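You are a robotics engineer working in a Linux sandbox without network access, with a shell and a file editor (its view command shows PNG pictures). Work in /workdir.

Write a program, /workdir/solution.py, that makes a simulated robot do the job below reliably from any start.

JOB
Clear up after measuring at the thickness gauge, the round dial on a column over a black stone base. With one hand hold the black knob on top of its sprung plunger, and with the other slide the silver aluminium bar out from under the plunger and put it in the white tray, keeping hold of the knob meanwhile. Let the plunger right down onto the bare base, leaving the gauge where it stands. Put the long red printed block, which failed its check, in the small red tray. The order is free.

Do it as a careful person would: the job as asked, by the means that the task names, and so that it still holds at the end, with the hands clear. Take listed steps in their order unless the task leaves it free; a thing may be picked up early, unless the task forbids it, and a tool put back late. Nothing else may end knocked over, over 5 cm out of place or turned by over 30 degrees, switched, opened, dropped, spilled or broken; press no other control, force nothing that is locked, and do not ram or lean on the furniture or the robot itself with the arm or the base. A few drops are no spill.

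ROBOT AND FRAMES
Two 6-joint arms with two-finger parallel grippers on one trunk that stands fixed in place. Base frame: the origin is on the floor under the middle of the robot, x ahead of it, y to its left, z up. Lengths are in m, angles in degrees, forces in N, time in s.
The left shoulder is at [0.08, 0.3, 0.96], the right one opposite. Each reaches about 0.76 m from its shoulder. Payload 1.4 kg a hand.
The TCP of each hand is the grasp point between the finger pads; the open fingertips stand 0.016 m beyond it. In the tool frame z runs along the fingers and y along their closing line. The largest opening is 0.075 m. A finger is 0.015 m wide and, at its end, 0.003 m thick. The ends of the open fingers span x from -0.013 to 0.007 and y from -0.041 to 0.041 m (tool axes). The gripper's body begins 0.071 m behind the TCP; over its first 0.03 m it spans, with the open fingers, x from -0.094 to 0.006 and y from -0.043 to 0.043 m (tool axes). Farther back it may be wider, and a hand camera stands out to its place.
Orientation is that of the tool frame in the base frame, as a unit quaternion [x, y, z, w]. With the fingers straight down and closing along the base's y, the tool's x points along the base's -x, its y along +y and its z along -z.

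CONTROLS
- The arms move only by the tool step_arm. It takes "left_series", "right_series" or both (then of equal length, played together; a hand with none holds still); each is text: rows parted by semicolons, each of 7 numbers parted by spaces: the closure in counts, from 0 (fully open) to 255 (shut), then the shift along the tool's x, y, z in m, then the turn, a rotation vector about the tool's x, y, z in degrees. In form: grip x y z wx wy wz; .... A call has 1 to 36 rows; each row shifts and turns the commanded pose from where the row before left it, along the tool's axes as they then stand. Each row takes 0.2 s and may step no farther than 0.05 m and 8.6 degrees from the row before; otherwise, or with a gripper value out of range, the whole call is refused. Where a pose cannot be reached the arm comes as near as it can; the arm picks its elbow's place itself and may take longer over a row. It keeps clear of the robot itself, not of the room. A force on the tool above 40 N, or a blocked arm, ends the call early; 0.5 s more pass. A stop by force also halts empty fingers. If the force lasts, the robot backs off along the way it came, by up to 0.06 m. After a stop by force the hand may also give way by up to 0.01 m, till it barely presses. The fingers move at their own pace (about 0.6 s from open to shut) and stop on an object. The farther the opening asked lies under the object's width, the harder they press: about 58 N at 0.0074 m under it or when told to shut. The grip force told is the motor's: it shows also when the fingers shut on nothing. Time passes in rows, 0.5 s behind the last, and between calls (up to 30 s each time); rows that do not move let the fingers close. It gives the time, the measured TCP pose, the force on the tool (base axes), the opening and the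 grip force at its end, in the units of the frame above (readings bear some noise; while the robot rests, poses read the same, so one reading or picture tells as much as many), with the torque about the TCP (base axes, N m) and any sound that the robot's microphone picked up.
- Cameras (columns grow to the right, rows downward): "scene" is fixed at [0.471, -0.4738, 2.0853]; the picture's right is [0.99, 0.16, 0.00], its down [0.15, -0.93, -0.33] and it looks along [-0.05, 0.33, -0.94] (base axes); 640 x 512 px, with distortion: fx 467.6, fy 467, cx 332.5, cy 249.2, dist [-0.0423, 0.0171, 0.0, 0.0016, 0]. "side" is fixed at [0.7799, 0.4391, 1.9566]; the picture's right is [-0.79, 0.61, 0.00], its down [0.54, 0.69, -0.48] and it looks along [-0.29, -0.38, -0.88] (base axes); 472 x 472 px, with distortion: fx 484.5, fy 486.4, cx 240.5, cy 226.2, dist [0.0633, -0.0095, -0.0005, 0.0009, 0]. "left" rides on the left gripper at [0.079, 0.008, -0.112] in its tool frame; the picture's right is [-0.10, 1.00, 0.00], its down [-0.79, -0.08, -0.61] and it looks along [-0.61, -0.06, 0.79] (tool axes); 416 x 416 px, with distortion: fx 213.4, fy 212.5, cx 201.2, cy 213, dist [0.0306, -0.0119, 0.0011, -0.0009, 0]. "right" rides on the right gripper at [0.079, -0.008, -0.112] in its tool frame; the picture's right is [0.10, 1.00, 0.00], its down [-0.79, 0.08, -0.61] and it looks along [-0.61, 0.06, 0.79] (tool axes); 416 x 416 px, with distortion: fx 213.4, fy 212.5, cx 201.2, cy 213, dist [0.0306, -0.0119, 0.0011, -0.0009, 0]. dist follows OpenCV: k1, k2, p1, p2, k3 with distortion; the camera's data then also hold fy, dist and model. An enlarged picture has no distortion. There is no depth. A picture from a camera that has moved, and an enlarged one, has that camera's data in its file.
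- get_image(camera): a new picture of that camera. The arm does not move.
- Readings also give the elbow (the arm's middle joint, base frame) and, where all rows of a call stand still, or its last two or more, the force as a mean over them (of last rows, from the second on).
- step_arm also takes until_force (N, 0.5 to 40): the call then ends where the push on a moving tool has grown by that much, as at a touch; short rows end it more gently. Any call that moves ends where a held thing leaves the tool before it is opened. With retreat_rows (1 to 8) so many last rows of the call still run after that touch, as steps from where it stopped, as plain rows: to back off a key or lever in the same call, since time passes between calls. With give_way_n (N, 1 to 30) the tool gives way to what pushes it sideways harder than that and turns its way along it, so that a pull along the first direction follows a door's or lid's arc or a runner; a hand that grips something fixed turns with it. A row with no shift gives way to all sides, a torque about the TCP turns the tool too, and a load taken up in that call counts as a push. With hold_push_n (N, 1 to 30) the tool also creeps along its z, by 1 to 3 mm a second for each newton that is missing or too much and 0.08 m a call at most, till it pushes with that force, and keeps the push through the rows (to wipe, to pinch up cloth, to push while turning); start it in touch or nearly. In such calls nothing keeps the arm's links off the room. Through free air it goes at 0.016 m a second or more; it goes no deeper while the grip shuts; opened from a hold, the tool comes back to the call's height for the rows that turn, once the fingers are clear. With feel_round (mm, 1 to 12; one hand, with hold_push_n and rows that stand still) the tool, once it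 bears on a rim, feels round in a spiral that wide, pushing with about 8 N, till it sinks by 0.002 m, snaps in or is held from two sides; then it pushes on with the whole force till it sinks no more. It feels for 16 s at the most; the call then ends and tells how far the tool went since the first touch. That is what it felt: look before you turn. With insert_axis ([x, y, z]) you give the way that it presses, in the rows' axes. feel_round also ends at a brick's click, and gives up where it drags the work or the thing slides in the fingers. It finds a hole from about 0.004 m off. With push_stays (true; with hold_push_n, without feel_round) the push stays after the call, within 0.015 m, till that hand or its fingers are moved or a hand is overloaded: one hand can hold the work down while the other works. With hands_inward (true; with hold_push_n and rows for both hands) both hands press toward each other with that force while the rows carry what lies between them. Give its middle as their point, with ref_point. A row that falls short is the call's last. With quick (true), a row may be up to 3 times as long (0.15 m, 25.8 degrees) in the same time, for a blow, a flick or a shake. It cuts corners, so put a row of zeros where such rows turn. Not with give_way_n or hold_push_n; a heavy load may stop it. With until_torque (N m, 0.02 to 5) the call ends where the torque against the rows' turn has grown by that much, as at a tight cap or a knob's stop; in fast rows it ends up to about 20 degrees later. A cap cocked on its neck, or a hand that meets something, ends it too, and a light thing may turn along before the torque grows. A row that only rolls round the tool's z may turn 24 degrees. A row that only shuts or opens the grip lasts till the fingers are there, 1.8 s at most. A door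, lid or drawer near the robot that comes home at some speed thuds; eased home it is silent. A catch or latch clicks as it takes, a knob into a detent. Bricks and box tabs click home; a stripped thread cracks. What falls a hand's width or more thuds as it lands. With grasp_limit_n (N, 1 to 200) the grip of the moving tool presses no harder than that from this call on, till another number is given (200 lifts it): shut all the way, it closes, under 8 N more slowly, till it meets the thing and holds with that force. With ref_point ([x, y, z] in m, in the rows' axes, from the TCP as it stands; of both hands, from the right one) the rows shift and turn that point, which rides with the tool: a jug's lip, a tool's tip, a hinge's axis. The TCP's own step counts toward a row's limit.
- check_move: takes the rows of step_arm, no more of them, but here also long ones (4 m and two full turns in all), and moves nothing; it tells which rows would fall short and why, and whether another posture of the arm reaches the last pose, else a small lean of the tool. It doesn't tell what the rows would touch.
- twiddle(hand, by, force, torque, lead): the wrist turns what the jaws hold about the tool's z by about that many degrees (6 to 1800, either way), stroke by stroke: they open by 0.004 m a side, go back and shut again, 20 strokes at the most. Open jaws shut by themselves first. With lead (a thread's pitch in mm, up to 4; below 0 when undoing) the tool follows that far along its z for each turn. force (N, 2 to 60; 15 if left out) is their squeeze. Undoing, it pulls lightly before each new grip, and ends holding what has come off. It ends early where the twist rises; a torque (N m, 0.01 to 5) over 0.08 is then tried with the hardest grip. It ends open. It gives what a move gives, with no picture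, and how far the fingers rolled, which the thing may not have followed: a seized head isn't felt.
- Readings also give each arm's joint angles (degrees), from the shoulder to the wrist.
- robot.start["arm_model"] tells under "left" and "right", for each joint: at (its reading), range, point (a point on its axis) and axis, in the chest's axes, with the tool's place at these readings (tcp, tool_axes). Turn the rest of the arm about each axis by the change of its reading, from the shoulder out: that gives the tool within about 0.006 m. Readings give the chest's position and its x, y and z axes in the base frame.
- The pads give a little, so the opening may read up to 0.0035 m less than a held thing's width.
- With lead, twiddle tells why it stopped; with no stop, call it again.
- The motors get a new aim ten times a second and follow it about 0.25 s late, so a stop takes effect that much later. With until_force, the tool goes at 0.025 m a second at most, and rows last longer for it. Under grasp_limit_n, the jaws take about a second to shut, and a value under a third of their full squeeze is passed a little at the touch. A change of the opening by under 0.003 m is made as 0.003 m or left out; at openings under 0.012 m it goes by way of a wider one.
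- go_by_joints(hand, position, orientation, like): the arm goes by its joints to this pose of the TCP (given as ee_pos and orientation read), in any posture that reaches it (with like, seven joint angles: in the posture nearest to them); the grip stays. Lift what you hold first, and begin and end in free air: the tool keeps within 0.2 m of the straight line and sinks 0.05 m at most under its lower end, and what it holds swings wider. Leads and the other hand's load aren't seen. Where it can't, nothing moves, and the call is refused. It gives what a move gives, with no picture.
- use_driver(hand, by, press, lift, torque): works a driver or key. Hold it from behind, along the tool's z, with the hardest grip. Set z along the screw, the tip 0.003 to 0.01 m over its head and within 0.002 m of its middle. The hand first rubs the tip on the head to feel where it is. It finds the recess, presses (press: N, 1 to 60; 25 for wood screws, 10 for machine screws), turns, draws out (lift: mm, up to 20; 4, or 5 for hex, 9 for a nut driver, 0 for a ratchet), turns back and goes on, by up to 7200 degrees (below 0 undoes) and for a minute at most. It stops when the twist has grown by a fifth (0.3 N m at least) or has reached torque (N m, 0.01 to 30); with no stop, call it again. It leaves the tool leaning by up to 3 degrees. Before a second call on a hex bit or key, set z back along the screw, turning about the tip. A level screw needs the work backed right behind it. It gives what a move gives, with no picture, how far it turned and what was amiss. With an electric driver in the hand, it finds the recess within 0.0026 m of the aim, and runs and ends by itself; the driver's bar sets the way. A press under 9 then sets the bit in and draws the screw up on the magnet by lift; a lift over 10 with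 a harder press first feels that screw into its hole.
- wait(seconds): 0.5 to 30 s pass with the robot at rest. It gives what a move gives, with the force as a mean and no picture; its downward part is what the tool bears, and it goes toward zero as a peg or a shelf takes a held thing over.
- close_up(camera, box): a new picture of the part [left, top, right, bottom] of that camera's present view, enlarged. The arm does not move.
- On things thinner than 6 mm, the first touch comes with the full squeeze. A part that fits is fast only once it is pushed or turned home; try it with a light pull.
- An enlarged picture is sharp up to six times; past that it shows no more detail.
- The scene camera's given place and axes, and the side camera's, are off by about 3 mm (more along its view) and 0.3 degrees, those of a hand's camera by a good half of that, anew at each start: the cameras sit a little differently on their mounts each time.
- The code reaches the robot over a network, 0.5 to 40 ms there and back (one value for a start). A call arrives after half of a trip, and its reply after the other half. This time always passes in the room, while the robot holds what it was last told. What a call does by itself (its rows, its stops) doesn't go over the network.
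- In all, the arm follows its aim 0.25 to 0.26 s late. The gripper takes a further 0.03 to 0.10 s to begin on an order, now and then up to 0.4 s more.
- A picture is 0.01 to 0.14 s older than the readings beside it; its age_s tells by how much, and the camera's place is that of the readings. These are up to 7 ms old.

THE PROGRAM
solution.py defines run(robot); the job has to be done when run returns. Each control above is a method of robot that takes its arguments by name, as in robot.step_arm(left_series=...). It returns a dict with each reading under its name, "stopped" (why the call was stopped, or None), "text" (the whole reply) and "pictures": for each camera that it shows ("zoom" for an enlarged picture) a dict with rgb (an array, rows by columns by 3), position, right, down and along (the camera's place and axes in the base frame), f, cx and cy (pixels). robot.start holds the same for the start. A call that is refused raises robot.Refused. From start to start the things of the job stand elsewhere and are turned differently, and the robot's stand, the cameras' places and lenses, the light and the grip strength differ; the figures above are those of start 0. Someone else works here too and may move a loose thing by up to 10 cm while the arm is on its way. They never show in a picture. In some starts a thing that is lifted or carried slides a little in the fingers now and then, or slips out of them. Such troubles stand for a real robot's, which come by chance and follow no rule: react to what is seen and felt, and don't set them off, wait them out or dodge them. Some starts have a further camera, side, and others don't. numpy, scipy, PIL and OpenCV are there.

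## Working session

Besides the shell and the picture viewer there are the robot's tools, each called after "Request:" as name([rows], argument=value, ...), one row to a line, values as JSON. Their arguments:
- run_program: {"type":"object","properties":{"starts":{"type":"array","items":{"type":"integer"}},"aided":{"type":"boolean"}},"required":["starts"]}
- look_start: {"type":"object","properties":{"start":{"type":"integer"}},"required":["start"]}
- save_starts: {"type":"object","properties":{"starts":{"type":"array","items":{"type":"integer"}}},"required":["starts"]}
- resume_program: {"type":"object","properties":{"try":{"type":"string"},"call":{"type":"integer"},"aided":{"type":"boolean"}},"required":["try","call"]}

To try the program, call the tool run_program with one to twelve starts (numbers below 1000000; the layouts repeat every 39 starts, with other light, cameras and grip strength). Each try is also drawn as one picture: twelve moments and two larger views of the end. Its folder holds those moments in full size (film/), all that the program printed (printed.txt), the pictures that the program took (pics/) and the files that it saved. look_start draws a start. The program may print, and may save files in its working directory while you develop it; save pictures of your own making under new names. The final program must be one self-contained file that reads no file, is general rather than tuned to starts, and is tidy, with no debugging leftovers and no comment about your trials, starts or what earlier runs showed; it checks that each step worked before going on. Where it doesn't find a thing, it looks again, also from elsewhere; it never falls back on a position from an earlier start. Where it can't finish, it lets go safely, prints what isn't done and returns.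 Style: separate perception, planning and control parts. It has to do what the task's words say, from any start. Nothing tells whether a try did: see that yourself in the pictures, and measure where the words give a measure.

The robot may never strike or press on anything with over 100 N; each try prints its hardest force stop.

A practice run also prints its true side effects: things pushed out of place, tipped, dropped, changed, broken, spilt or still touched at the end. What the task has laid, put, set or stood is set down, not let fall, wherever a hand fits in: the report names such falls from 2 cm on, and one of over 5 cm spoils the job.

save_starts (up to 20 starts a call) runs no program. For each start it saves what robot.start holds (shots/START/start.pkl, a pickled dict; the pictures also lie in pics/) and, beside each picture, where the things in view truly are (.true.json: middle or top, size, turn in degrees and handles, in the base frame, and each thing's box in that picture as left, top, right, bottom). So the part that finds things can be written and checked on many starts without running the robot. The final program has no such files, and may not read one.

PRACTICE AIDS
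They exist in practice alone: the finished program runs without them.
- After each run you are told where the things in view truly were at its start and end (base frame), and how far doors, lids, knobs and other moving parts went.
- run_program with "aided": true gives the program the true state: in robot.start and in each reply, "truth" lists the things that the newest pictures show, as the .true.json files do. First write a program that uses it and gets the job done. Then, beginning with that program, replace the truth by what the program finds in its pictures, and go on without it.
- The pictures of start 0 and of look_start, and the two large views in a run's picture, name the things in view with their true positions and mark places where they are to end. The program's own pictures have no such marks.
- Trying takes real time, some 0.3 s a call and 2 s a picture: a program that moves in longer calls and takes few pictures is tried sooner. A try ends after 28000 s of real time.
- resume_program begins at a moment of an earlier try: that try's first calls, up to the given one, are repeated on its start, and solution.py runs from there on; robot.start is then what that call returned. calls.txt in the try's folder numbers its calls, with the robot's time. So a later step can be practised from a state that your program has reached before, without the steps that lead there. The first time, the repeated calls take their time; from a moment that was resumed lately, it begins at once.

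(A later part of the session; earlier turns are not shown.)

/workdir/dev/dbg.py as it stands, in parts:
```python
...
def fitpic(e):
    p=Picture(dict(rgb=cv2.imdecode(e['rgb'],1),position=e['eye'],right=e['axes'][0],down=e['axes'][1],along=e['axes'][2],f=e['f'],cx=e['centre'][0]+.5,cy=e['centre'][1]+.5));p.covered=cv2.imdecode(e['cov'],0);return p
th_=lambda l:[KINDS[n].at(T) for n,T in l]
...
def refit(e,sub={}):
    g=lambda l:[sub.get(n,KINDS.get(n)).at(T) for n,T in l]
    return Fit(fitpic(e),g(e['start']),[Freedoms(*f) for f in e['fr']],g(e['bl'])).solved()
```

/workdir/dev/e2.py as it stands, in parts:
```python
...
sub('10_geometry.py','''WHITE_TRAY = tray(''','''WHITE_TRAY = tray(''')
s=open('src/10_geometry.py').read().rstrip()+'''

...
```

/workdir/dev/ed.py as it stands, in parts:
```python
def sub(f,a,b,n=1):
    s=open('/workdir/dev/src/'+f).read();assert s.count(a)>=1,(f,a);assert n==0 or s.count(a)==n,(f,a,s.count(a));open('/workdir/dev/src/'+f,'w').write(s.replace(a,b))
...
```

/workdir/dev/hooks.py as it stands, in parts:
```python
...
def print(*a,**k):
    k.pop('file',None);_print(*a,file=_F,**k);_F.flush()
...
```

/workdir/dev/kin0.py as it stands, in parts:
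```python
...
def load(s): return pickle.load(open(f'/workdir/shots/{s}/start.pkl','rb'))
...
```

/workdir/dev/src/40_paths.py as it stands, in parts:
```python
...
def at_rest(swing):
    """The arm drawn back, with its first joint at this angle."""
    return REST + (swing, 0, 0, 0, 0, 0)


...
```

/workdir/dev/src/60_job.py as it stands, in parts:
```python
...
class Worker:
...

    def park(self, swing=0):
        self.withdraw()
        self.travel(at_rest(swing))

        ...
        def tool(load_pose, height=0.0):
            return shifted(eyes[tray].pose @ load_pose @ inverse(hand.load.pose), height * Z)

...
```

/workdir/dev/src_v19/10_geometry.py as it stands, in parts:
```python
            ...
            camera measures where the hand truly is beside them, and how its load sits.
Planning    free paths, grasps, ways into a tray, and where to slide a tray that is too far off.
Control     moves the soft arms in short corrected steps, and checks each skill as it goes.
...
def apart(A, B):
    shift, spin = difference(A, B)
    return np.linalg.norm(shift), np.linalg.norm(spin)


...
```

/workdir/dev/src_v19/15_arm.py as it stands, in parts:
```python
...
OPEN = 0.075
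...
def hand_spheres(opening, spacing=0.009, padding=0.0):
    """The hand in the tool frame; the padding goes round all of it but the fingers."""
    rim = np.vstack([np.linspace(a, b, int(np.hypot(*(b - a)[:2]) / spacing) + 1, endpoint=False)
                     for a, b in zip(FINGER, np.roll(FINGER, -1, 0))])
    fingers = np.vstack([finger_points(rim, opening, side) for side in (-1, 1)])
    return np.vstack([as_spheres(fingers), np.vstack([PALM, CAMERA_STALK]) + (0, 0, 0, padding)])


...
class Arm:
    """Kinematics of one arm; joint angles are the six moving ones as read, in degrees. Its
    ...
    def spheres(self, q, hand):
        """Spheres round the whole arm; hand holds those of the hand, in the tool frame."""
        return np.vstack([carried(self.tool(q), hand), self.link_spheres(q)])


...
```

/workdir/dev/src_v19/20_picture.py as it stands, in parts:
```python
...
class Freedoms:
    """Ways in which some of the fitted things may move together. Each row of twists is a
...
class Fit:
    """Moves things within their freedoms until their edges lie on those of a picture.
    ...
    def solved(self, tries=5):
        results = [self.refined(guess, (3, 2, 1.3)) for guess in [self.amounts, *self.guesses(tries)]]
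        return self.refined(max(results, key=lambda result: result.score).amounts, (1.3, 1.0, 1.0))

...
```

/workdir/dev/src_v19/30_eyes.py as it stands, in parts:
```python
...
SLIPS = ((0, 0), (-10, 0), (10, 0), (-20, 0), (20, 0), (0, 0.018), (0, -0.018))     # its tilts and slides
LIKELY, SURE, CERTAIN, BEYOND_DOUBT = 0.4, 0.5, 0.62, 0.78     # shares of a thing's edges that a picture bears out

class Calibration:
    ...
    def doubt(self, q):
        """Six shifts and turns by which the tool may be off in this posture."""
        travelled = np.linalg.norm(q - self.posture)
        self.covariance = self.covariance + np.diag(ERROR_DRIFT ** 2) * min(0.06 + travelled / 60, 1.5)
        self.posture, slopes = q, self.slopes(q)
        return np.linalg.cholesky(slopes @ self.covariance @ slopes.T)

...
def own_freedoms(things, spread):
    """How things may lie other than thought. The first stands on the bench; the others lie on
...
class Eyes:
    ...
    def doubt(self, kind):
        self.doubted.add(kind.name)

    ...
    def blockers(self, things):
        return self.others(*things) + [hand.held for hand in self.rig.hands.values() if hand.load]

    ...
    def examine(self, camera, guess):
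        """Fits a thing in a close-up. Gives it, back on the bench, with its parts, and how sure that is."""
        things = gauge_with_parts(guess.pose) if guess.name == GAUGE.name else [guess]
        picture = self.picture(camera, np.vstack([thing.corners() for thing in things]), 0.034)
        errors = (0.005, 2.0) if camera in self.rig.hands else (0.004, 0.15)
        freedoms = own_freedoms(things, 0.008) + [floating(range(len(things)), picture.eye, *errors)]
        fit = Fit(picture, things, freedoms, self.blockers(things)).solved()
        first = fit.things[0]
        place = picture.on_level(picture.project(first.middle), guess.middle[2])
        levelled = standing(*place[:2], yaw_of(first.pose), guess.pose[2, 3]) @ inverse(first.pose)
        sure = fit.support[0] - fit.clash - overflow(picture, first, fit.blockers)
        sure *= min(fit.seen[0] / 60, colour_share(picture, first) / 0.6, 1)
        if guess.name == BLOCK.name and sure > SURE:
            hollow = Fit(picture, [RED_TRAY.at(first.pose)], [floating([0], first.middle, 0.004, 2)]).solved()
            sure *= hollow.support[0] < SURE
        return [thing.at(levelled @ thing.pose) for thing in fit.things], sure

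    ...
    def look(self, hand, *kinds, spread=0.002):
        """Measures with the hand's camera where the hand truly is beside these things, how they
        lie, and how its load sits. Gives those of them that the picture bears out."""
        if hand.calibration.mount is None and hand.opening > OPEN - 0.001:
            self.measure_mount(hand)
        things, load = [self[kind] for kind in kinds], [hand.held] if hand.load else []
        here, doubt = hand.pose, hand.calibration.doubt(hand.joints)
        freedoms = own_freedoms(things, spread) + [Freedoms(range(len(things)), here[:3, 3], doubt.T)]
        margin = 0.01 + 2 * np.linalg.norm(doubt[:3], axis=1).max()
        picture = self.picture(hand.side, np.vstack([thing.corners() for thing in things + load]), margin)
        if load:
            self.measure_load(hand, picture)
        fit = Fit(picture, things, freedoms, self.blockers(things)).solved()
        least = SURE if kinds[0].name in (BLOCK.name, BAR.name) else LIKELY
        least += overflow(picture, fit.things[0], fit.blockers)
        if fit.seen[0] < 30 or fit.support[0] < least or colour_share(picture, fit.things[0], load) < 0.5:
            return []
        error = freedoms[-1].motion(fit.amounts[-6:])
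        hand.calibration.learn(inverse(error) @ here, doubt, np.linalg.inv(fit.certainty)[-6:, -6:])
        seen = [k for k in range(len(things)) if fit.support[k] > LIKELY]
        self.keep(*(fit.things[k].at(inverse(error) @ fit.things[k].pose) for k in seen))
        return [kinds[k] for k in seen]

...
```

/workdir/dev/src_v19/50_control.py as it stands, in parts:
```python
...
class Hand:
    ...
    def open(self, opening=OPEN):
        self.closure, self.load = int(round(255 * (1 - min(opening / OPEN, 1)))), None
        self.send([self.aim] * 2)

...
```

```bash
cd /workdir/dev; cat /tmp/am.py; cat dbg.py | head -60; sed -n 95,242p src/20_picture.py
```

```text
from dbg import *
import re
rows=[]
for d in sorted(glob.glob('/workdir/runs/0*')):
    n,s=map(int,re.findall(r'(\d+)_start(\d+)',d)[0])
    if n<14 or n in(24,25) or not os.path.exists(d+'/log.pkl'): continue
    F=pickle.load(open(d+'/log.pkl','rb'))['fits']
    for line in open(d+'/log.txt'):
        m=re.match(r'\s*([\d.]+)\s+look#(\d+) (\w) (.+?) (\d) \[(.*?)\].*corr \[(.*?)\] \[(.*?)\] own \[(.*?)\]',line)
        if not m or m[5]=='0': continue
        e=F[int(m[2])];corr=np.array(m[7].split(),float);spin=np.array(m[8].split(),float);own=np.array(m[9].split(),float)
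        tw=np.array(e['fr'][-1][2])
        a=np.linalg.lstsq(tw.T,np.r_[corr/1e3,spin],rcond=None)[0]
        rows.append((np.sqrt(a@a+own@own),os.path.basename(d),m[1],m[4],m[6],corr,spin,own[-3:]))
print(len(rows),np.percentile([r[0] for r in rows],[50,90,99,99.5]))
for r in sorted(rows,key=lambda r:-r[0])[:25]: print('%.1f'%r[0],*r[1:])
import sys,json,glob,pickle,time,os
import numpy as np,cv2
np.set_printoptions(precision=4,suppress=True,linewidth=170)
def source(upto='99'):
    return ''.join(open(f).read() for f in sorted(glob.glob('/workdir/dev/src/*.py')) if os.path.basename(f)[:2]<=upto)
exec(compile(source(),'solution_src','exec'),globals())
def loadpic(f):
    f=f.rsplit('.',1)[0] if f.endswith(('.png','.json')) else f
    d=json.load(open(f+'.json'));d['rgb']=cv2.imread(f+'.png')[:,:,::-1].copy();return Picture(d)
def draw(pic,things,blockers=(),scale=2,im=None,col=(0,255,0)):
    if im is None:
        im=pic.rgb[:,:,::-1].copy();im[pic.covered>0]=(im[pic.covered>0]*0.7+np.array([70,30,0])).astype(np.uint8)
        im=cv2.resize(im,None,fx=scale,fy=scale,interpolation=cv2.INTER_CUBIC)
    if things:
        uv=Fit(pic,things,[],blockers).linearised(np.zeros(0),4)[0]
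        for u,v in (uv+0.5)*scale-0.5: cv2.circle(im,(int(round(u*16)),int(round(v*16))),int(8*scale),col,-1,cv2.LINE_AA,4)
    return im
def grid(ims,cols,out,size=None):
    if size: ims=[cv2.resize(i,None,fx=size/max(i.shape[:2]),fy=size/max(i.shape[:2]),interpolation=cv2.INTER_AREA) for i in ims]
    h=max(i.shape[0] for i in ims);w=max(i.shape[1] for i in ims)
    ims=[np.pad(i,((0,h-i.shape[0]),(0,w-i.shape[1]),(0,0))) for i in ims]
    while len(ims)%cols: ims.append(np.zeros_like(ims[0]))
    cv2.imwrite(out,np.vstack([np.hstack(ims[i:i+cols]) for i in range(0,len(ims),cols)]))
def shot_truth(s):
    T={}
    for f in glob.glob(f'/workdir/shots/{s%39}/pics/*.true.json'):
        for t in json.load(open(f))['things']: T[t['name']]=t
    return T
def true_things(T):
    b=T['profile offcut'];k=T['thickness gauge lifting knob'];yaw=b['yaw']+90
    g=np.array(k['centre'])-turn(Z,yaw)@[PLUNGER_X,0,0] if 'thickness gauge' not in T else T['thickness gauge']['centre']
    G=standing(g[0],g[1],yaw)
    o={'gauge':GAUGE.at(G),'plunger':PLUNGER.at(G@pose(place=(PLUNGER_X,0,STONE+k['now']))),'bar':BAR.at(standing(*b['centre'][:2],b['yaw'],b['foot_top_z'][0]))}
    for n,th,dy in(('flake tray',WHITE_TRAY,90),('rough printed block',BLOCK,90),('red parts tray',RED_TRAY,0)):
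        o[th.name]=th.at(standing(*T[n]['centre'][:2],T[n]['yaw']+dy))
    return o
KINDS={k.name:k for k in(GAUGE,PLUNGER,BAR,BLOCK,WHITE_TRAY,RED_TRAY,FINGERS)}
def runlog(n):
    d=sorted(glob.glob('/workdir/runs/'+n+'*'))[-1];return pickle.load(open(d+'/log.pkl','rb'))
def fitpic(e):
    p=Picture(dict(rgb=cv2.imdecode(e['rgb'],1),position=e['eye'],right=e['axes'][0],down=e['axes'][1],along=e['axes'][2],f=e['f'],cx=e['centre'][0]+.5,cy=e['centre'][1]+.5));p.covered=cv2.imdecode(e['cov'],0);return p
th_=lambda l:[KINDS[n].at(T) for n,T in l]
def gam(im,g=0.6): return (255*(im/255.)**g).astype(np.uint8)
TN={'gauge':'thickness gauge','plunger':'thickness gauge lifting knob','bar':'profile offcut','white tray':'flake tray','block':'rough printed block','red tray':'red parts tray'}
def tru(e,name):
    for t in e['truth'] or []:
        if t['name']==TN[name]: return t
def refit(e,sub={}):
    g=lambda l:[sub.get(n,KINDS.get(n)).at(T) for n,T in l]
    return Fit(fitpic(e),g(e['start']),[Freedoms(*f) for f in e['fr']],g(e['bl'])).solved()
class Freedoms:
    """Ways in which some of the fitted things may move together. Each row of twists is a
    shift (m) and a rotation vector (degrees) about the pivot, as large as is to be expected."""

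    def __init__(self, members, pivot, twists):
        self.members, self.pivot, self.twists = list(members), np.asarray(pivot), np.atleast_2d(twists)

    def motion(self, amounts):
        twist = amounts @ self.twists
        rotation = turn(twist[3:], 1)
        return pose(rotation, self.pivot - rotation @ self.pivot + twist[:3])

    def velocities(self, points):
        return self.twists[:, :3] + np.cross(np.radians(self.twists[:, 3:]), (points - self.pivot)[:, None])


def sliding(members, pivot, spread, spread_yaw):
    """The freedoms of things that lie on a level surface."""
    return Freedoms(members, pivot, np.diag([spread, spread, 0, 0, 0, spread_yaw])[[0, 1, 5]])


def floating(members, pivot, spread, spread_turn):
    return Freedoms(members, pivot, np.diag([spread] * 3 + [spread_turn] * 3))


class Fit:
    """Moves things within their freedoms until their edges lie on those of a picture.
    Afterwards .things holds them as found, .seen how many points of each one's edges are in
    view, and .support which share of these the picture bears out."""

    def __init__(self, picture, things, freedoms, blockers=()):
        self.picture, self.start, self.freedoms, self.blockers = picture, things, freedoms, list(blockers)
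        ends = np.cumsum([0] + [len(group.twists) for group in freedoms])
        self.slices = [slice(a, b) for a, b in zip(ends, ends[1:])]
        self.amounts, self.certainty = np.zeros(ends[-1]), np.eye(ends[-1])
        self.things, self.score = things, 0.0
        self.support, self.seen = np.zeros(len(things)), np.zeros(len(things), int)

    def placed(self, amounts):
        poses = [thing.pose for thing in self.start]
        for group, part in zip(self.freedoms, self.slices):
            motion = group.motion(amounts[part])
            for k in group.members:
                poses[k] = motion @ poses[k]
        return [thing.at(T) for thing, T in zip(self.start, poses)]

    def linearised(self, amounts, spacing):
        """Visible edge points: pixel, normal, owner, and the pixel's change with each amount."""
        picture, things = self.picture, self.placed(amounts)
        parts = [thing.edges(picture.eye, spacing * max(picture.depth(thing.middle), 0.08) / picture.f)
                 for thing in things]
        points, directions = (np.vstack(column) for column in zip(*parts))
        owner = np.repeat(np.arange(len(things)), [len(part[0]) for part in parts])
        uv = picture.project(points)
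        tangents = (picture.project(points + 1e-4 * directions) - uv) * (picture.depth(points) / picture.f)[:, None]
        length = np.linalg.norm(tangents, axis=1)
        keep = picture.shows(points) & (np.diff(np.cumsum(np.minimum(length / 0.5e-4, 1)) // 1, prepend=0) > 0)
        for thing in things + self.blockers:
            keep[keep] = ~thing.hides(picture.eye, points[keep])
        points, uv, owner = points[keep], uv[keep], owner[keep]
        normals = (tangents[keep] / length[keep, None])[:, ::-1] * (1, -1)
        change = np.zeros((len(uv), 2, len(amounts)))
        for group, part in zip(self.freedoms, self.slices):
            own = np.isin(owner, group.members)
            nudged = picture.project(points[own, None] + 0.01 * group.velocities(points[own]))
            change[own, :, part] = (nudged - uv[own, None]).transpose(0, 2, 1) / 0.01
        return uv, normals, owner, change

    def guesses(self, count):
        """The best few amounts from a random search that narrows over ever sharper edges."""
        uv, normals, _, change = self.linearised(self.amounts, 7)
        if len(uv) < 10:
            return []
        random = np.random.default_rng(0)
        pick = random.permutation(len(uv))[:220]
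        uv, normals, change = uv[pick], normals[pick], change[pick]
        doubled = np.stack([normals[:, 0] ** 2 - normals[:, 1] ** 2, 2 * normals[:, 0] * normals[:, 1]], 1)
        across = np.einsum("ni,nik->nk", normals, change)
        stiffness, ways = np.linalg.eigh(across.T @ across / len(uv))
        pixels = np.sqrt(np.maximum(stiffness, 1e-9))
        flat = change.reshape(-1, len(self.amounts)).T.astype(np.float32)

        def rate(amounts, blur):
            at = uv.astype(np.float32) + (amounts.astype(np.float32) @ flat).reshape(len(amounts), -1, 2)
            value = np.einsum("mni,ni->m", sample(self.picture.edge_field(blur), at), doubled) / len(uv)
            return value - 0.004 * (amounts ** 2).sum(1)

        def best(amounts, blur, most):
            order = amounts[np.argsort(-rate(amounts, blur))[:1500]]
            kept = []
            while len(order) and len(kept) < most:
                kept.append(order[0])
                order = order[np.linalg.norm((order - order[0]) @ ways * pixels, axis=1) > blur]
            return np.array(kept)

        blurs = [blur for blur in (8, 5, 3, 2, 1.5) if blur <= max(pixels.max() / 2, 2)]
        kept = best(1.3 * random.standard_normal((8000, len(self.amounts))), blurs[0], 80)
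        for blur, most in zip(np.repeat(blurs, 2), itertools.chain((60, 40, 30), itertools.repeat(20))):
            steps = random.standard_normal((4000, len(self.amounts))) * np.minimum(0.6 * blur / pixels, 0.6)
            kept = best(np.vstack([kept, kept[np.arange(4000) % len(kept)] + steps @ ways.T]), blur, most)
        return kept[:count]

    def refined(self, amounts, widths):
        """A copy whose edges are drawn onto the picture's, counting those within a narrowing width."""
        result = Fit(self.picture, self.start, self.freedoms, self.blockers)
        for width in widths:
            uv, normals, owner, change = self.linearised(amounts, 4)
            if len(uv) < 10:
                return result
            offsets, strength = self.picture.edges_across(uv, normals, np.ceil(3 * width + 1))
            across = np.einsum("ni,nik->nk", normals, change)
            step = np.zeros(len(amounts))
            for _ in range(4):
                near = strength * np.exp(-0.5 * ((offsets - (across @ step)[:, None]) / width) ** 2)
                total = near.sum(1)
                aim = (near * offsets).sum(1) / (total + 1e-9)
                weighted = across.T * (total / (total + 0.25)) * 0.1 / width ** 2
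                certainty = weighted @ across + np.eye(len(step))
                step = np.linalg.solve(certainty, weighted @ aim - amounts)
            amounts = amounts + step
        found = near.max(1)
        result.amounts, result.certainty, result.things = amounts, certainty, self.placed(amounts)
        result.seen = np.bincount(owner, minlength=len(self.start))
        result.support = np.bincount(owner, found, len(self.start)) / np.maximum(result.seen, 1)
        result.score = found.sum() / (len(found) + 10) - 0.003 * amounts @ amounts - result.clash
        return result

    def solved(self, tries=5):
        results = [self.refined(guess, (3, 2, 1.3)) for guess in [self.amounts, *self.guesses(tries)]]
        return self.refined(max(results, key=lambda result: result.score).amounts, (1.3, 1.0, 1.0))

    @property
    def clash(self):
        """What is taken off the support because things would pass through the walls of trays."""
        return max(overlap(self.things, self.blockers) - 0.001, 0) / 0.015

    @property
    def evidence(self):
        """By how many edge points the first thing is borne out beyond what chance gives."""
        return (self.support[0] - self.clash - BY_CHANCE) * self.seen[0]


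def likeliest(picture, guesses, freedom, blockers):
    """The best of the fits of one thing that start from several guesses."""
    return max((Fit(picture, [guess], [freedom], blockers).solved(3) for guess in guesses),
               key=lambda fit: fit.evidence)
```

```bash
cd /workdir/dev; export OMP_NUM_THREADS=1; cat > /tmp/am2.py <<'E'
from dbg import *
import re
for d in sorted(glob.glob('/workdir/runs/0*')):
    n,s=map(int,re.findall(r'(\d+)_start(\d+)',d)[0])
    if n<14 or n in(24,25) or not os.path.exists(d+'/log.pkl'): continue
    F=pickle.load(open(d+'/log.pkl','rb'))['fits']
    for line in open(d+'/log.txt'):
        m=re.match(r'\s*([\d.]+)\s+look#(\d+) (\w) (.+?) (\d) \[(.*?)\].*corr \[(.*?)\] \[(.*?)\] own \[(.*?)\]',line)
        if not m: continue
        e=F[int(m[2])];corr=np.array(m[7].split(),float);spin=np.array(m[8].split(),float);own=np.array(m[9].split(),float)
        tw=np.array(e['fr'][-1][2])
        a=np.linalg.lstsq(tw.T,np.r_[corr/1e3,spin],rcond=None)[0]
        if np.linalg.norm(a)<4 and m[5]!='0': continue
        f0=refit(e);things=th_(e['start'])
        f1=Fit(fitpic(e),things,own_freedoms(things,0.01)+[Freedoms(*e['fr'][-1])],th_(e['bl'])).solved()
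        print(os.path.basename(d),m[1],m[4],'ok' if m[5]!='0' else 'FAILED','n %.1f -> %.1f'%(np.linalg.norm(f0.amounts[-6:]),np.linalg.norm(f1.amounts[-6:])),np.round(f0.support,2),np.round(f1.support,2),'rel',[np.round(1000*apart(x.pose,y.pose)[0],1) for x,y in zip(f0.things,f1.things)],'arm',np.round(1000*(f0.amounts[-6:]@tw)[:3]),np.round(1000*(f1.amounts[-6:]@tw)[:3]))
E
PYTHONPATH=.:$PYTHONPATH python /tmp/am2.py 2>&1 | sed 's/np.float64//g'
```

```text
014_start155 18.7 block ok n 4.3 -> 2.2 [0.8] [0.8] rel [(0.2)] arm [-5. 27.  7.] [-3. 11.  7.]
014_start155 22.2 block FAILED n 4.2 -> 1.4 [0.27] [0.31] rel [(21.9)] arm [-1.  5. 11.] [1. 4. 3.]
014_start155 25.0 block FAILED n 2.5 -> 0.9 [0.35] [0.35] rel [(17.0)] arm [1. 9. 3.] [2. 2. 0.]
014_start155 32.7 block ok n 4.4 -> 1.3 [0.79] [0.81] rel [(0.3)] arm [ 10. -18.   1.] [ 3. -5.  1.]
014_start199 19.2 block FAILED n 3.1 -> 2.2 [0.3] [0.33] rel [(15.3)] arm [  1.  -4. -14.] [  3.   1. -19.]
014_start199 22.0 block FAILED n 1.8 -> 1.8 [0.37] [0.35] rel [(16.7)] arm [ 5. -2. 11.] [ 6.  4. 10.]
014_start202 158.8 red tray,block FAILED n 0.9 -> 3.1 [0.22 0.64] [0.31 0.55] rel [(23.9), (38.2)] arm [-1. -1.  2.] [ 3. -1.  7.]
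014_start202 161.8 red tray,block ok n 0.4 -> 0.5 [0.19 0.13] [0.18 0.14] rel [(0.6), (0.4)] arm [ 0. -0.  1.] [0. 0. 1.]
014_start202 166.2 red tray FAILED n 3.3 -> 2.2 [0.18] [0.18] rel [(6.5)] arm [13.  7.  9.] [7. 2. 8.]
014_start202 169.0 red tray FAILED n 2.7 -> 2.1 [0.21] [0.17] rel [(8.5)] arm [ 8.  4. 10.] [7. 2. 8.]
014_start227 153.2 red tray FAILED n 2.0 -> 1.0 [0.27] [0.67] rel [(17.7)] arm [ 4. -2.  5.] [ 1. -1.  1.]
015_start238 210.0 gauge,bar,plunger FAILED n 1.4 -> 1.6 [0.39 0.33 0.47] [0.43 0.69 0.46] rel [(0.7), (14.4), (1.4)] arm [ 4. -1.  1.] [-1.  2.  2.]
015_start241 21.5 block FAILED n 2.5 -> 2.8 [0.3] [0.18] rel [(63.7)] arm [11. 16. 27.] [  5. -18.  14.]
015_start241 24.5 block FAILED n 4.5 -> 2.9 [0.28] [0.2] rel [(19.0)] arm [  6. -22.  31.] [  9. -16.  17.]
015_start253 17.8 block FAILED n 4.1 -> 2.3 [0.31] [0.21] rel [(16.2)] arm [13. 12. 22.] [ 5. -0. 19.]
015_start253 20.7 block FAILED n 3.4 -> 2.9 [0.36] [0.27] rel [(13.3)] arm [ 8.  9. 24.] [ 2. -1. 22.]
015_start256 20.9 block FAILED n 2.3 -> 1.2 [0.24] [0.25] rel [(10.1)] arm [ 7. -8. -1.] [ 5. -4. -5.]
015_start256 23.9 block FAILED n 2.0 -> 1.2 [0.23] [0.23] rel [(3.5)] arm [ 6. -8. -1.] [ 4. -5. -1.]
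015_start256 163.0 bar FAILED n 3.6 -> 2.0 [0.31] [0.53] rel [(30.5)] arm [4. 2. 3.] [0. 2. 2.]
015_start256 165.9 bar FAILED n 2.9 -> 1.0 [0.36] [0.31] rel [(33.3)] arm [1. 3. 4.] [-0.  2. -0.]
015_start256 188.5 bar FAILED n 0.8 -> 1.1 [0.17] [0.33] rel [(23.6)] arm [-1. -1. -0.] [-2. -4.  1.]
015_start256 191.3 bar FAILED n 1.9 -> 1.6 [0.35] [0.33] rel [(20.6)] arm [-6. -5.  0.] [-3. -6.  3.]
015_start256 212.6 bar FAILED n 1.3 -> 1.6 [0.28] [0.5] rel [(27.9)] arm [-2.  2. -1.] [ 1.  3. -3.]
015_start256 264.4 bar FAILED n 4.8 -> 2.0 [0.37] [0.46] rel [(24.0)] arm [2. 2. 1.] [0. 1. 2.]
015_start256 267.3 bar ok n 4.7 -> 0.4 [0.41] [0.42] rel [(7.2)] arm [4. 1. 3.] [-0.  0.  0.]
015_start256 289.8 bar FAILED n 1.0 -> 0.3 [0.22] [0.24] rel [(2.7)] arm [1. 1. 2.] [ 0. -0. -1.]
015_start256 292.8 bar FAILED n 0.6 -> 0.5 [0.23] [0.23] rel [(5.3)] arm [1. 1. 1.] [1. 1. 0.]
015_start257 75.4 red tray FAILED n 1.3 -> 0.9 [0.38] [0.4] rel [(1.0)] arm [-2. -2. -1.] [-1. -1. -2.]
015_start257 78.3 red tray FAILED n 0.6 -> 0.7 [0.38] [0.36] rel [(0.1)] arm [-0.  0.  0.] [-0. -0.  0.]
015_start257 81.6 red tray FAILED n 0.3 -> 0.3 [0.39] [0.39] rel [(0.0)] arm [ 0. -0.  0.] [ 0. -0.  0.]
015_start257 83.5 red tray FAILED n 1.4 -> 0.5 [0.31] [0.3] rel [(1.2)] arm [ 1. -2.  1.] [ 0. -0.  1.]
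015_start257 86.3 red tray FAILED n 1.1 -> 1.1 [0.31] [0.31] rel [(0.1)] arm [ 0. -1.  2.] [ 1. -1.  2.]
015_start257 87.9 red tray FAILED n 1.4 -> 0.6 [0.33] [0.34] rel [(3.6)] arm [-0. -2.  2.] [-0. -1. -0.]
015_start257 90.7 red tray FAILED n 0.9 -> 0.7 [0.34] [0.34] rel [(0.1)] arm [-0. -2.  1.] [-0. -1.  1.]
015_start257 92.3 red tray FAILED n 3.1 -> 1.3 [0.28] [0.33] rel [(1.6)] arm [-10.  -0.  -0.] [-3. -2. -1.]
015_start257 95.1 red tray FAILED n 1.7 -> 2.1 [0.32] [0.32] rel [(2.9)] arm [-5. -1. -1.] [-1. -3.  1.]
015_start257 98.9 red tray FAILED n 2.7 -> 1.6 [0.27] [0.3] rel [(8.6)] arm [-7. -1. -7.] [-3. -2. -2.]
015_start257 101.8 red tray FAILED n 2.1 -> 1.7 [0.3] [0.3] rel [(0.1)] arm [-6. -2. -3.] [-4. -2. -3.]
015_start257 105.9 red tray FAILED n 2.9 -> 2.0 [0.3] [0.31] rel [(16.0)] arm [-6. -1. -9.] [-4. -3. -0.]
015_start257 108.8 red tray FAILED n 2.2 -> 1.9 [0.29] [0.29] rel [(0.4)] arm [-7. -2. -3.] [-4. -3. -3.]
016_start299 215.9 red tray,block ok n 4.1 -> 3.6 [0.7  0.57] [0.73 0.56] rel [(0.3), (9.7)] arm [ 9. -2.  9.] [ 4. -0.  9.]
016_start299 221.8 red tray,block ok n 4.0 -> 4.6 [0.67 0.51] [0.68 0.64] rel [(2.3), (3.1)] arm [-3.  1. -5.] [-2.  1. -7.]
016_start302 17.9 block FAILED n 2.4 -> 1.7 [0.23] [0.24] rel [(18.4)] arm [ 3. 15. 10.] [ 5.  7. 11.]
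016_start302 20.7 block FAILED n 2.2 -> 1.6 [0.17] [0.17] rel [(10.3)] arm [-0. 14.  8.] [2. 9. 7.]
016_start302 133.7 red tray ok n 5.6 -> 5.6 [0.61] [0.61] rel [(0.0)] arm [ 3. -0.  9.] [ 3. -0.  9.]
016_start304 87.6 red tray FAILED n 1.8 -> 0.5 [0.36] [0.24] rel [(2.2)] arm [1. 0. 3.] [ 0. -0.  1.]
016_start304 90.4 red tray FAILED n 0.5 -> 1.3 [0.26] [0.25] rel [(22.3)] arm [ 0. -0. -0.] [2. 0. 2.]
016_start304 202.8 bar FAILED n 1.1 -> 0.2 [0.03] [0.02] rel [(7.7)] arm [-2. -4.  2.] [-0.  0.  0.]
016_start304 205.8 bar FAILED n 0.9 -> 0.1 [0.03] [0.02] rel [(8.1)] arm [-2. -3.  1.] [ 0. -0. -0.]
016_start304 236.9 bar FAILED n 1.1 -> 0.1 [0.03] [0.02] rel [(7.4)] arm [-3. -3.  2.] [ 0. -0. -0.]
016_start304 239.8 bar FAILED n 0.1 -> 0.1 [0.02] [0.02] rel [(0.1)] arm [-0.  0.  0.] [ 0.  0. -0.]
016_start304 269.3 bar FAILED n 0.8 -> 0.1 [0.03] [0.03] rel [(4.2)] arm [-1. -3.  2.] [ 0. -0. -0.]
016_start304 272.1 bar FAILED n 0.2 -> 0.1 [0.02] [0.02] rel [(0.6)] arm [ 0. -1.  0.] [ 0. -1.  0.]
016_start304 297.4 bar FAILED n 0.7 -> 0.1 [0.03] [0.02] rel [(5.4)] arm [ 1. -2.  2.] [-0.  0. -0.]
016_start304 300.2 bar FAILED n 0.2 -> 0.2 [0.02] [0.02] rel [(0.9)] arm [-0.  0.  0.] [0. 0. 1.]
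016_start304 327.0 bar FAILED n 0.2 -> 0.2 [0.03] [0.03] rel [(0.2)] arm [-0.  0. -0.] [-1.  0. -0.]
016_start304 329.8 bar FAILED n 0.1 -> 0.1 [0.02] [0.02] rel [(0.2)] arm [ 0.  0. -0.] [ 0.  0. -0.]
016_start304 357.0 bar FAILED n 0.2 -> 0.2 [0.02] [0.02] rel [(1.2)] arm [0. 1. 0.] [0. 0. 1.]
016_start304 359.9 bar FAILED n 0.2 -> 0.1 [0.03] [0.02] rel [(0.1)] arm [-0.  0.  0.] [-0. -0. -0.]
017_start299 18.3 block FAILED n 4.3 -> 2.2 [0.34] [0.37] rel [(6.9)] arm [ 14. -21.  11.] [  7. -10.   8.]
017_start299 21.2 block FAILED n 4.2 -> 2.8 [0.32] [0.32] rel [(5.9)] arm [ 12. -21.  11.] [  8. -14.   8.]
017_start299 72.2 block ok n 4.5 -> 3.9 [0.67] [0.68] rel [(0.1)] arm [  2.   5. -14.] [ -3.  -0. -14.]
017_start299 132.3 block FAILED n 3.4 -> 2.0 [0.3] [0.32] rel [(11.7)] arm [-4. -5. -9.] [-3. -1. -6.]
017_start299 135.1 block FAILED n 2.8 -> 1.6 [0.32] [0.32] rel [(15.9)] arm [-4. -3. -9.] [-3. -2. -4.]
017_start299 209.8 block ok n 4.8 -> 4.1 [0.75] [0.76] rel [(0.2)] arm [-5.  4. -7.] [ 5.  6. -6.]
017_start299 232.8 red tray FAILED n 2.1 -> 0.8 [0.4] [0.52] rel [(12.0)] arm [ 5. -5.  6.] [ 2. -2. -1.]
017_start300 129.3 red tray FAILED n 1.9 -> 1.5 [0.29] [0.69] rel [(7.1)] arm [-2.  6.  0.] [0. 4. 1.]
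017_start302 241.1 white tray FAILED n 2.3 -> 1.4 [0.16] [0.22] rel [(11.8)] arm [-3.  9. -1.] [-1.  5. -1.]
017_start302 244.5 white tray FAILED n 1.8 -> 1.4 [0.18] [0.24] rel [(10.7)] arm [-2.  8. -1.] [-1.  6. -1.]
017_start302 255.2 white tray FAILED n 3.9 -> 2.5 [0.35] [0.39] rel [(15.6)] arm [ -6. -24.  10.] [ -3. -15.   6.]
017_start302 258.7 white tray FAILED n 2.9 -> 2.2 [0.34] [0.46] rel [(1.9)] arm [ -4. -17.   9.] [ -2. -11.  10.]
017_start302 262.9 white tray FAILED n 3.3 -> 2.0 [0.35] [0.42] rel [(9.2)] arm [ -6. -21.   9.] [ -0. -12.   7.]
017_start302 272.7 white tray FAILED n 4.1 -> 1.4 [0.34] [0.42] rel [(12.5)] arm [ -3. -16.   6.] [-0. -5.  0.]
017_start302 275.9 white tray FAILED n 3.3 -> 1.7 [0.37] [0.4] rel [(1.4)] arm [ -2. -16.   1.] [-0. -5.  0.]
018_start391 19.3 block FAILED n 2.3 -> 2.3 [0.47] [0.47] rel [(14.6)] arm [-6. -4. 23.] [-8.  3. 24.]
018_start391 22.2 block FAILED n 2.1 -> 2.2 [0.49] [0.46] rel [(34.4)] arm [-10.   3.  23.] [ 2.  0. 22.]
018_start393 20.0 block FAILED n 3.6 -> 2.5 [0.42] [0.83] rel [(24.8)] arm [ -2. -20.  -3.] [  1. -15.  -2.]
018_start393 22.8 block FAILED n 3.0 -> 3.0 [0.41] [0.37] rel [(4.6)] arm [-7.  4. 30.] [-5.  3. 30.]
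018_start394 52.6 red tray ok n 6.1 -> 6.0 [0.57] [0.78] rel [(7.8)] arm [ 2.  1. 14.] [ 2. -1. 14.]
018_start394 76.3 red tray,block FAILED n 0.5 -> 1.3 [0.31 0.31] [0.44 0.34] rel [(22.1), (35.3)] arm [-1. -0. -0.] [ 0. -5.  4.]
018_start394 79.3 red tray,block FAILED n 2.0 -> 1.6 [0.51 0.97] [0.51 0.51] rel [(0.3), (51.4)] arm [-0. -8.  4.] [ 0. -5.  3.]
018_start394 82.4 red tray,block FAILED n 0.4 -> 1.5 [0.33 0.29] [0.57 0.68] rel [(29.6), (34.1)] arm [ 0. -0. -0.] [-2.  5. -5.]
018_start394 85.3 red tray,block FAILED n 1.9 -> 0.3 [0.57 0.53] [0.32 0.28] rel [(18.0), (20.5)] arm [-1. -8.  4.] [-1. -0. -0.]
018_start394 88.4 red tray,block FAILED n 0.4 -> 1.3 [0.35 0.3 ] [0.47 0.96] rel [(19.6), (19.2)] arm [ 0. -0. -0.] [-0. -5.  3.]
018_start394 91.2 red tray,block FAILED n 1.7 -> 1.3 [0.52 0.95] [0.47 0.6 ] rel [(1.0), (7.5)] arm [-0. -8.  4.] [-0. -6.  3.]
018_start394 94.4 red tray,block FAILED n 2.2 -> 0.4 [0.49 0.96] [0.34 0.25] rel [(18.7), (18.8)] arm [  1. -11.   4.] [-1.  0. -0.]
018_start394 97.2 red tray,block FAILED n 1.5 -> 1.2 [0.5  0.85] [0.51 0.89] rel [(5.3), (4.0)] arm [ 1. -7.  3.] [ 1. -4.  4.]
018_start394 100.3 red tray,block FAILED n 0.3 -> 0.3 [0.34 0.29] [0.33 0.28] rel [(0.3), (2.8)] arm [ 0. -0. -0.] [-0. -0. -0.]
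018_start394 103.1 red tray,block FAILED n 1.6 -> 0.3 [0.55 0.94] [0.33 0.28] rel [(19.8), (22.1)] arm [ 2. -8.  3.] [-0.  0. -1.]
018_start394 106.2 red tray,block FAILED n 2.2 -> 1.0 [0.44 0.86] [0.42 0.21] rel [(17.6), (23.9)] arm [  2. -12.   1.] [-1. -2.  0.]
018_start394 109.0 red tray,block FAILED n 1.1 -> 1.0 [0.44 0.25] [0.41 0.24] rel [(0.5), (2.6)] arm [-1. -1. -0.] [-1. -2. -0.]
018_start394 112.2 red tray,block FAILED n 2.0 -> 1.2 [0.5  0.95] [0.47 0.7 ] rel [(13.9), (27.8)] arm [-8. -4. -5.] [-2.  1. -6.]
018_start394 115.0 red tray,block FAILED n 1.7 -> 1.3 [0.51 0.87] [0.56 0.66] rel [(45.7), (43.0)] arm [ 4. -6.  1.] [-5.  1. -7.]
018_start394 118.2 red tray,block FAILED n 2.0 -> 1.5 [0.47 0.16] [0.37 0.73] rel [(25.5), (31.7)] arm [  0. -12.  -0.] [-4. -3. -4.]
018_start394 121.0 red tray,block FAILED n 1.7 -> 0.5 [0.51 0.84] [0.42 0.2 ] rel [(18.7), (21.8)] arm [ 4. -7.  2.] [ 0. -0.  0.]
018_start394 124.1 red tray,block FAILED n 0.9 -> 1.5 [0.43 0.2 ] [0.61 0.84] rel [(29.2), (40.1)] arm [-3.  0. -1.] [-2.  8. -6.]
018_start394 127.0 red tray,block FAILED n 0.7 -> 1.7 [0.46 0.2 ] [0.49 0.96] rel [(21.0), (29.4)] arm [-1. -1. -1.] [-5. -6. -4.]
018_start394 130.0 red tray,block FAILED n 0.8 -> 0.7 [0.45 0.2 ] [0.46 0.2 ] rel [(0.5), (1.8)] arm [-2.  0. -1.] [-0. -0. -1.]
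018_start394 132.8 red tray,block FAILED n 1.5 -> 1.2 [0.48 0.57] [0.51 0.81] rel [(28.7), (27.5)] arm [-3. -4. -2.] [ 3. -4.  2.]
018_start397 26.5 block FAILED n 3.7 -> 2.6 [0.18] [0.18] rel [(17.6)] arm [-24.   8. -14.] [-14.  10. -12.]
018_start397 29.4 block FAILED n 2.6 -> 2.7 [0.39] [0.25] rel [(65.6)] arm [  3. -10. -22.] [-17.   7. -16.]
018_start422 66.7 block FAILED n 3.2 -> 1.7 [0.4] [0.43] rel [(19.0)] arm [17.  4.  8.] [10.  0.  2.]
018_start422 69.5 block FAILED n 3.2 -> 2.3 [0.39] [0.39] rel [(4.2)] arm [15.  5.  9.] [10.  3.  8.]
018_start427 19.3 block FAILED n 2.9 -> 2.3 [0.09] [0.14] rel [(1.5)] arm [  1. -19. -14.] [  3. -14. -14.]
018_start427 22.2 block FAILED n 3.3 -> 2.4 [0.13] [0.16] rel [(1.8)] arm [  3. -20. -15.] [  2. -14. -14.]
018_start428 19.4 block FAILED n 4.1 -> 2.1 [0.18] [0.28] rel [(10.8)] arm [-4. 26.  5.] [-0. 13.  6.]
018_start428 22.4 block FAILED n 3.1 -> 2.6 [0.21] [0.18] rel [(19.8)] arm [-3.  6. 34.] [ 2.  2. 28.]
019_start397 28.1 block FAILED n 3.0 -> 2.5 [0.46] [0.44] rel [(3.7)] arm [ -8.   8. -22.] [ -8.  -1. -21.]
019_start397 31.1 block FAILED n 3.9 -> 3.2 [0.3] [0.21] rel [(6.4)] arm [  4. -21.  25.] [  6. -15.  21.]
019_start436 42.9 red tray FAILED n 0.6 -> 1.3 [0.23] [0.33] rel [(38.3)] arm [ 1.  1. -0.] [ 4. -1.  1.]
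019_start436 45.8 red tray FAILED n 2.5 -> 1.1 [0.3] [0.26] rel [(15.0)] arm [ 1. -9.  1.] [ 2. -3.  2.]
023_start794 40.8 red tray ok n 5.5 -> 1.6 [0.51] [0.69] rel [(1.3)] arm [ -8. -22.   1.] [-3. -6.  2.]
023_start794 99.0 gauge,plunger,bar ok n 4.4 -> 1.6 [0.7  0.63 0.71] [0.71 0.62 0.71] rel [(0.2), (0.3), (0.1)] arm [-11.  16.   0.] [-4.  5.  0.]
026_start498 20.2 block FAILED n 2.4 -> 1.4 [0.13] [0.11] rel [(13.6)] arm [ -3. -21.   2.] [ 2. -9. -2.]
026_start498 23.1 block FAILED n 1.9 -> 1.6 [0.13] [0.14] rel [(11.7)] arm [ -2. -16.   2.] [ 2. -9. -4.]
027_start537 21.1 block FAILED n 4.5 -> 2.3 [0.32] [0.35] rel [(5.2)] arm [24. -5.  8.] [ 9. -2.  6.]
027_start537 24.0 block FAILED n 3.5 -> 2.4 [0.36] [0.33] rel [(1.3)] arm [16. -3.  8.] [ 8. -2.  7.]
030_start517 98.3 white tray FAILED n 2.1 -> 2.2 [0.28] [0.39] rel [(28.0)] arm [ 2. 13. -2.] [-1. 16. -1.]
030_start517 101.2 white tray FAILED n 1.8 -> 2.8 [0.29] [0.3] rel [(29.2)] arm [ 1. 12. -2.] [ 6. 13. 15.]
032_start595 93.2 white tray ok n 6.0 -> 2.5 [0.55] [0.86] rel [(6.9)] arm [29. 15. -0.] [10. 10. -1.]
```

```bash
cd /workdir/dev; export OMP_NUM_THREADS=1; cat > /tmp/e.py <<'E'
from ed import *
sub('src/30_eyes.py','''        freedoms = own_freedoms(things, spread) + [Freedoms(range(len(things)), here[:3, 3], doubt.T)]
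        margin''','''        errors = Freedoms(range(len(things)), here[:3, 3], doubt.T)
        margin''')
sub('src/30_eyes.py','''        fit = Fit(picture, things, freedoms, self.blockers(things)).solved()
        least = SURE if''','''        for play in (spread, MOVED):
            fit = Fit(picture, things, own_freedoms(things, play) + [errors], self.blockers(things)).solved()
            if fit.support[0] < LIKELY or np.linalg.norm(fit.amounts[-6:]) < SURPRISING:
                break
        least = SURE if''')
sub('src/30_eyes.py','error = freedoms[-1].motion','error = errors.motion')
sub('src/30_eyes.py','''LIKELY, SURE, CERTAIN''','''SURPRISING, MOVED = 4, 0.01        # an arm seems off by so many spreads: allow that things were moved by so much
LIKELY, SURE, CERTAIN''')
sub('src/60_job.py','''    def park(self, swing=0):''','''    def park(self, swing=-30):''')
sub('src/10_geometry.py','''and where to slide a tray that is too far off.''','''and where to bring a tray that is too far off.''')
E
cat ed.py; PYTHONPATH=.:$PYTHONPATH python /tmp/e.py; ./mk.sh; PYTHONPATH=.:$PYTHONPATH python - <<'E'
from dbg import *
for s in (0,-30):
    a=Arm('right');print(a.tool(at_rest(s))[:3,3], a.spheres(at_rest(s),hand_spheres(OPEN))[:,2].min())
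E
```

```text
def sub(f,a,b,n=1):
    s=open('/workdir/dev/src/'+f).read();assert s.count(a)>=1,(f,a);assert n==0 or s.count(a)==n,(f,a,s.count(a));open('/workdir/dev/src/'+f,'w').write(s.replace(a,b))
def cut(f,a,b,new):
    s=open('/workdir/dev/src/'+f).read();assert s.count(a)==1,(f,a,s.count(a));i=s.index(a);j=s.index(b,i+len(a)) if b else len(s);open('/workdir/dev/src/'+f,'w').write(s[:i]+new+s[j:])
2753 ../solution.py
[ 0.343  -0.3     1.0233] 0.96
[ 0.3051 -0.4415  1.0233] 0.96Traceback (most recent call last):
  File "/tmp/e.py", line 2, in <module>
    sub('src/30_eyes.py','''        freedoms = own_freedoms(things, spread) + [Freedoms(range(len(things)), here[:3, 3], doubt.T)]
    ~~~^^^^^^^^^^^^^^^^^^^^^^^^^^^^^^^^^^^^^^^^^^^^^^^^^^^^^^^^^^^^^^^^^^^^^^^^^^^^^^^^^^^^^^^^^^^^^^^^^^^^^^^^^^^^^^^^^^^^^^^^^^^
            margin''','''        errors = Freedoms(range(len(things)), here[:3, 3], doubt.T)
            ^^^^^^^^^^^^^^^^^^^^^^^^^^^^^^^^^^^^^^^^^^^^^^^^^^^^^^^^^^^^^^^^^^^^^^^^^^^^^^^^
            margin''')
            ^^^^^^^^^^
  File "/workdir/dev/ed.py", line 2, in sub
    s=open('/workdir/dev/src/'+f).read();assert s.count(a)>=1,(f,a);assert n==0 or s.count(a)==n,(f,a,s.count(a));open('/workdir/dev/src/'+f,'w').write(s.replace(a,b))
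      ~~~~^^^^^^^^^^^^^^^^^^^^^^^
FileNotFoundError: [Errno 2] No such file or directory: '/workdir/dev/src/src/30_eyes.py'
```

```bash
cd /workdir/dev; export OMP_NUM_THREADS=1; sed -i "s#'src/#'#" /tmp/e.py; PYTHONPATH=.:$PYTHONPATH python /tmp/e.py && ./mk.sh; grep -n "SURPRISING" -B1 -A2 src/30_eyes.py
```

```text
2757 ../solution.py
9-SLIPS = ((0, 0), (-10, 0), (10, 0), (-20, 0), (20, 0), (0, 0.018), (0, -0.018))     # its tilts and slides
10:SURPRISING, MOVED = 4, 0.01        # an arm seems off by so many spreads: allow that things were moved by so much
11-LIKELY, SURE, CERTAIN, BEYOND_DOUBT = 0.4, 0.5, 0.62, 0.78     # shares of a thing's edges that a picture bears out
12-
--
283-            fit = Fit(picture, things, own_freedoms(things, play) + [errors], self.blockers(things)).solved()
284:            if fit.support[0] < LIKELY or np.linalg.norm(fit.amounts[-6:]) < SURPRISING:
285-                break
286-        least = SURE if kinds[0].name in (BLOCK.name, BAR.name) else LIKELY
```

Request:
run_program(starts=[556,634], aided=true)

```text
start 556: the program ran to its end; ended at 436 s after 259 calls; force stops 0; side effects: none; picture: runs/033_start556/film.png
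truly, at the start (base frame, m): thickness gauge lifting knob middle [0.514, -0.33, 1.087], slid to 0.0195 (shut 0.0, open 0.04); profile offcut middle [0.525, -0.327, 0.91], turned -135.0 degrees; flake tray middle [0.774, -0.243, 0.88], turned -105.0 degrees; rough printed block middle [0.342, -0.53, 0.872], turned -74.0 degrees; red parts tray middle [0.387, -0.694, 0.873], turned 164.0 degrees; thickness gauge zero button middle [0.502, -0.319, 1.003], slid to -0.0 (shut 0.0, open 0.003); thickness gauge middle [0.537, -0.354, 0.975], turned -135.0 degrees; thickness gauge power switch middle [0.558, -0.374, 1.037], turned to -12.0 degrees (shut -12.0, open 12.0); assembly bench fittings drawer middle [0.69, -0.365, 0.745], slid to 0.0 (shut 0.0, open 0.33); printed knob middle [0.587, -0.615, 0.871], turned -135.0 degrees
truly, at the end (base frame, m): thickness gauge lifting knob middle [0.515, -0.336, 1.087], slid to 0.0195 (shut 0.0, open 0.04); profile offcut middle [0.525, -0.333, 0.91], turned -133.0 degrees; flake tray middle [0.754, -0.246, 0.88], turned -115.0 degrees; rough printed block middle [0.392, -0.694, 0.876], turned -107.0 degrees; red parts tray middle [0.393, -0.695, 0.873], turned 162.0 degrees; thickness gauge zero button middle [0.503, -0.325, 1.003], slid to -0.0 (shut 0.0, open 0.003); thickness gauge power switch middle [0.56, -0.379, 1.037], turned to -12.0 degrees (shut -12.0, open 12.0); thickness gauge middle [0.539, -0.359, 0.975], turned -133.0 degrees; printed knob middle [0.587, -0.615, 0.871], turned -135.0 degrees; ribbon roll middle [0.552, -0.693, 0.881], turned -135.0 degrees; ribbon roll middle [0.488, -0.757, 0.881], turned -135.0 degrees; assembly bench prints drawer middle [0.301, -0.753, 0.745], slid to 0.0 (shut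 0.0, open 0.33); battery cell middle [0.392, -0.831, 0.869], turned -135.0 degrees; layer-shifted test cube middle [0.679, -0.596, 0.87], turned -126.0 degrees; unfinished test cube middle [0.658, -0.643, 0.867], turned -117.0 degrees
truly, parts that move: thickness gauge lifting knob slides from 0 (shut) to 40 (open) mm: 19.5 at the start, 19.5 to 26.2 on the way, 19.5 at the end; thickness gauge zero button slides from 0 (shut) to 3 (open) mm: -0 at the start, -0 to -0 on the way, -0 at the end; thickness gauge power switch turns from -12 (shut) to 12 (open) degrees: -12 at the start, -12 to -12 on the way, -12 at the end; assembly bench fittings drawer slides from 0 (shut) to 330 (open) mm: 0 at the start, 0 to 0 on the way, 0 at the end; assembly bench prints drawer slides from 0 (shut) to 330 (open) mm: 0 at the start, 0 to 0 on the way, 0 at the end; tag printer print button slides from 0 (shut) to 3 (open) mm: -0 at the start, -0 to -0 on the way, -0 at the end; tag printer power switch turns from -12 (shut) to 12 (open) degrees: -12 at the start, -12 to -12 on the way, -12 at the end; first printed roller bearing slides from 0 (shut) to 6 (open) mm: 0 at the start, 0 to 0 on the way, 0 at the end
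 162.9 the fingertips do not get round the knob
 184.4 the fingertips do not get round the knob
 207.5 the fingertips do not get round the knob
 225.4 the fingertips do not get round the knob
 245.1 the fingertips do not get round the knob
 262.6 the fingertips do not get round the knob
 283.6 the fingertips do not get round the knob
 300.9 the fingertips do not get round the knob
 325.0 the left arm was stopped: stopped in row 1 (left hand): the held thing left the tool; the 
 352.9 the fingertips do not get round the knob
NOT DONE putting the bar in the white tray the fingertips do not get round the knob

start 634: the program ran to its end; ended at 385 s after 240 calls; force stops 0; side effects: none; picture: runs/033_start634/film.png
truly, at the start (base frame, m): thickness gauge lifting knob middle [0.514, -0.33, 1.087], slid to 0.0195 (shut 0.0, open 0.04); profile offcut middle [0.525, -0.327, 0.91], turned -135.0 degrees; flake tray middle [0.774, -0.243, 0.88], turned -105.0 degrees; rough printed block middle [0.342, -0.53, 0.872], turned -74.0 degrees; red parts tray middle [0.387, -0.694, 0.873], turned 164.0 degrees; thickness gauge zero button middle [0.502, -0.319, 1.003], slid to -0.0 (shut 0.0, open 0.003); thickness gauge middle [0.537, -0.354, 0.975], turned -135.0 degrees; thickness gauge power switch middle [0.558, -0.374, 1.037], turned to -12.0 degrees (shut -12.0, open 12.0); assembly bench fittings drawer middle [0.69, -0.365, 0.745], slid to 0.0 (shut 0.0, open 0.33); printed knob middle [0.587, -0.615, 0.871], turned -135.0 degrees
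truly, at the end (base frame, m): thickness gauge lifting knob middle [0.516, -0.335, 1.067], slid to -0.0 (shut 0.0, open 0.04); profile offcut middle [0.759, -0.246, 0.874], turned -147.0 degrees; flake tray middle [0.756, -0.246, 0.88], turned -93.0 degrees; rough printed block middle [0.389, -0.696, 0.876], turned -111.0 degrees; red parts tray middle [0.391, -0.694, 0.873], turned 161.0 degrees; thickness gauge zero button middle [0.504, -0.324, 1.003], slid to -0.0 (shut 0.0, open 0.003); thickness gauge power switch middle [0.561, -0.379, 1.037], turned to -12.0 degrees (shut -12.0, open 12.0); thickness gauge middle [0.539, -0.358, 0.975], turned -134.0 degrees; printed knob middle [0.587, -0.615, 0.871], turned -135.0 degrees; ribbon roll middle [0.552, -0.693, 0.881], turned -135.0 degrees; ribbon roll middle [0.488, -0.757, 0.881], turned -135.0 degrees; assembly bench prints drawer middle [0.301, -0.753, 0.745], slid to 0.0 (shut 0.0, open 0.33); battery cell middle [0.392, -0.831, 0.869], turned -135.0 degrees; layer-shifted test cube middle [0.679, -0.596, 0.87], turned -126.0 degrees; unfinished test cube middle [0.658, -0.643, 0.867], turned -117.0 degrees
truly, parts that move: thickness gauge lifting knob slides from 0 (shut) to 40 (open) mm: 19.5 at the start, -0 to 31.9 on the way, -0 at the end; thickness gauge zero button slides from 0 (shut) to 3 (open) mm: -0 at the start, -0 to -0 on the way, -0 at the end; thickness gauge power switch turns from -12 (shut) to 12 (open) degrees: -12 at the start, -12 to -12 on the way, -12 at the end; assembly bench fittings drawer slides from 0 (shut) to 330 (open) mm: 0 at the start, 0 to 0 on the way, 0 at the end; assembly bench prints drawer slides from 0 (shut) to 330 (open) mm: 0 at the start, 0 to 0 on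 the way, 0 at the end; tag printer print button slides from 0 (shut) to 3 (open) mm: -0 at the start, -0 to -0 on the way, -0 at the end; first printed roller bearing slides from 0 (shut) to 6 (open) mm: 0 at the start, 0 to 0 on the way, 0 at the end; second printed roller bearing slides from 0 (shut) to 6 (open) mm: 0 at the start, 0 to 0 on the way, 0 at the end
 175.7 the fingertips do not get round the knob
 283.2 the left arm was stopped: stopped in row 2 (left hand): the held thing left the tool; the 
 302.2 the fingertips do not get round the knob
NOT DONE lowering the plunger the fingertips do not get round the knob
```

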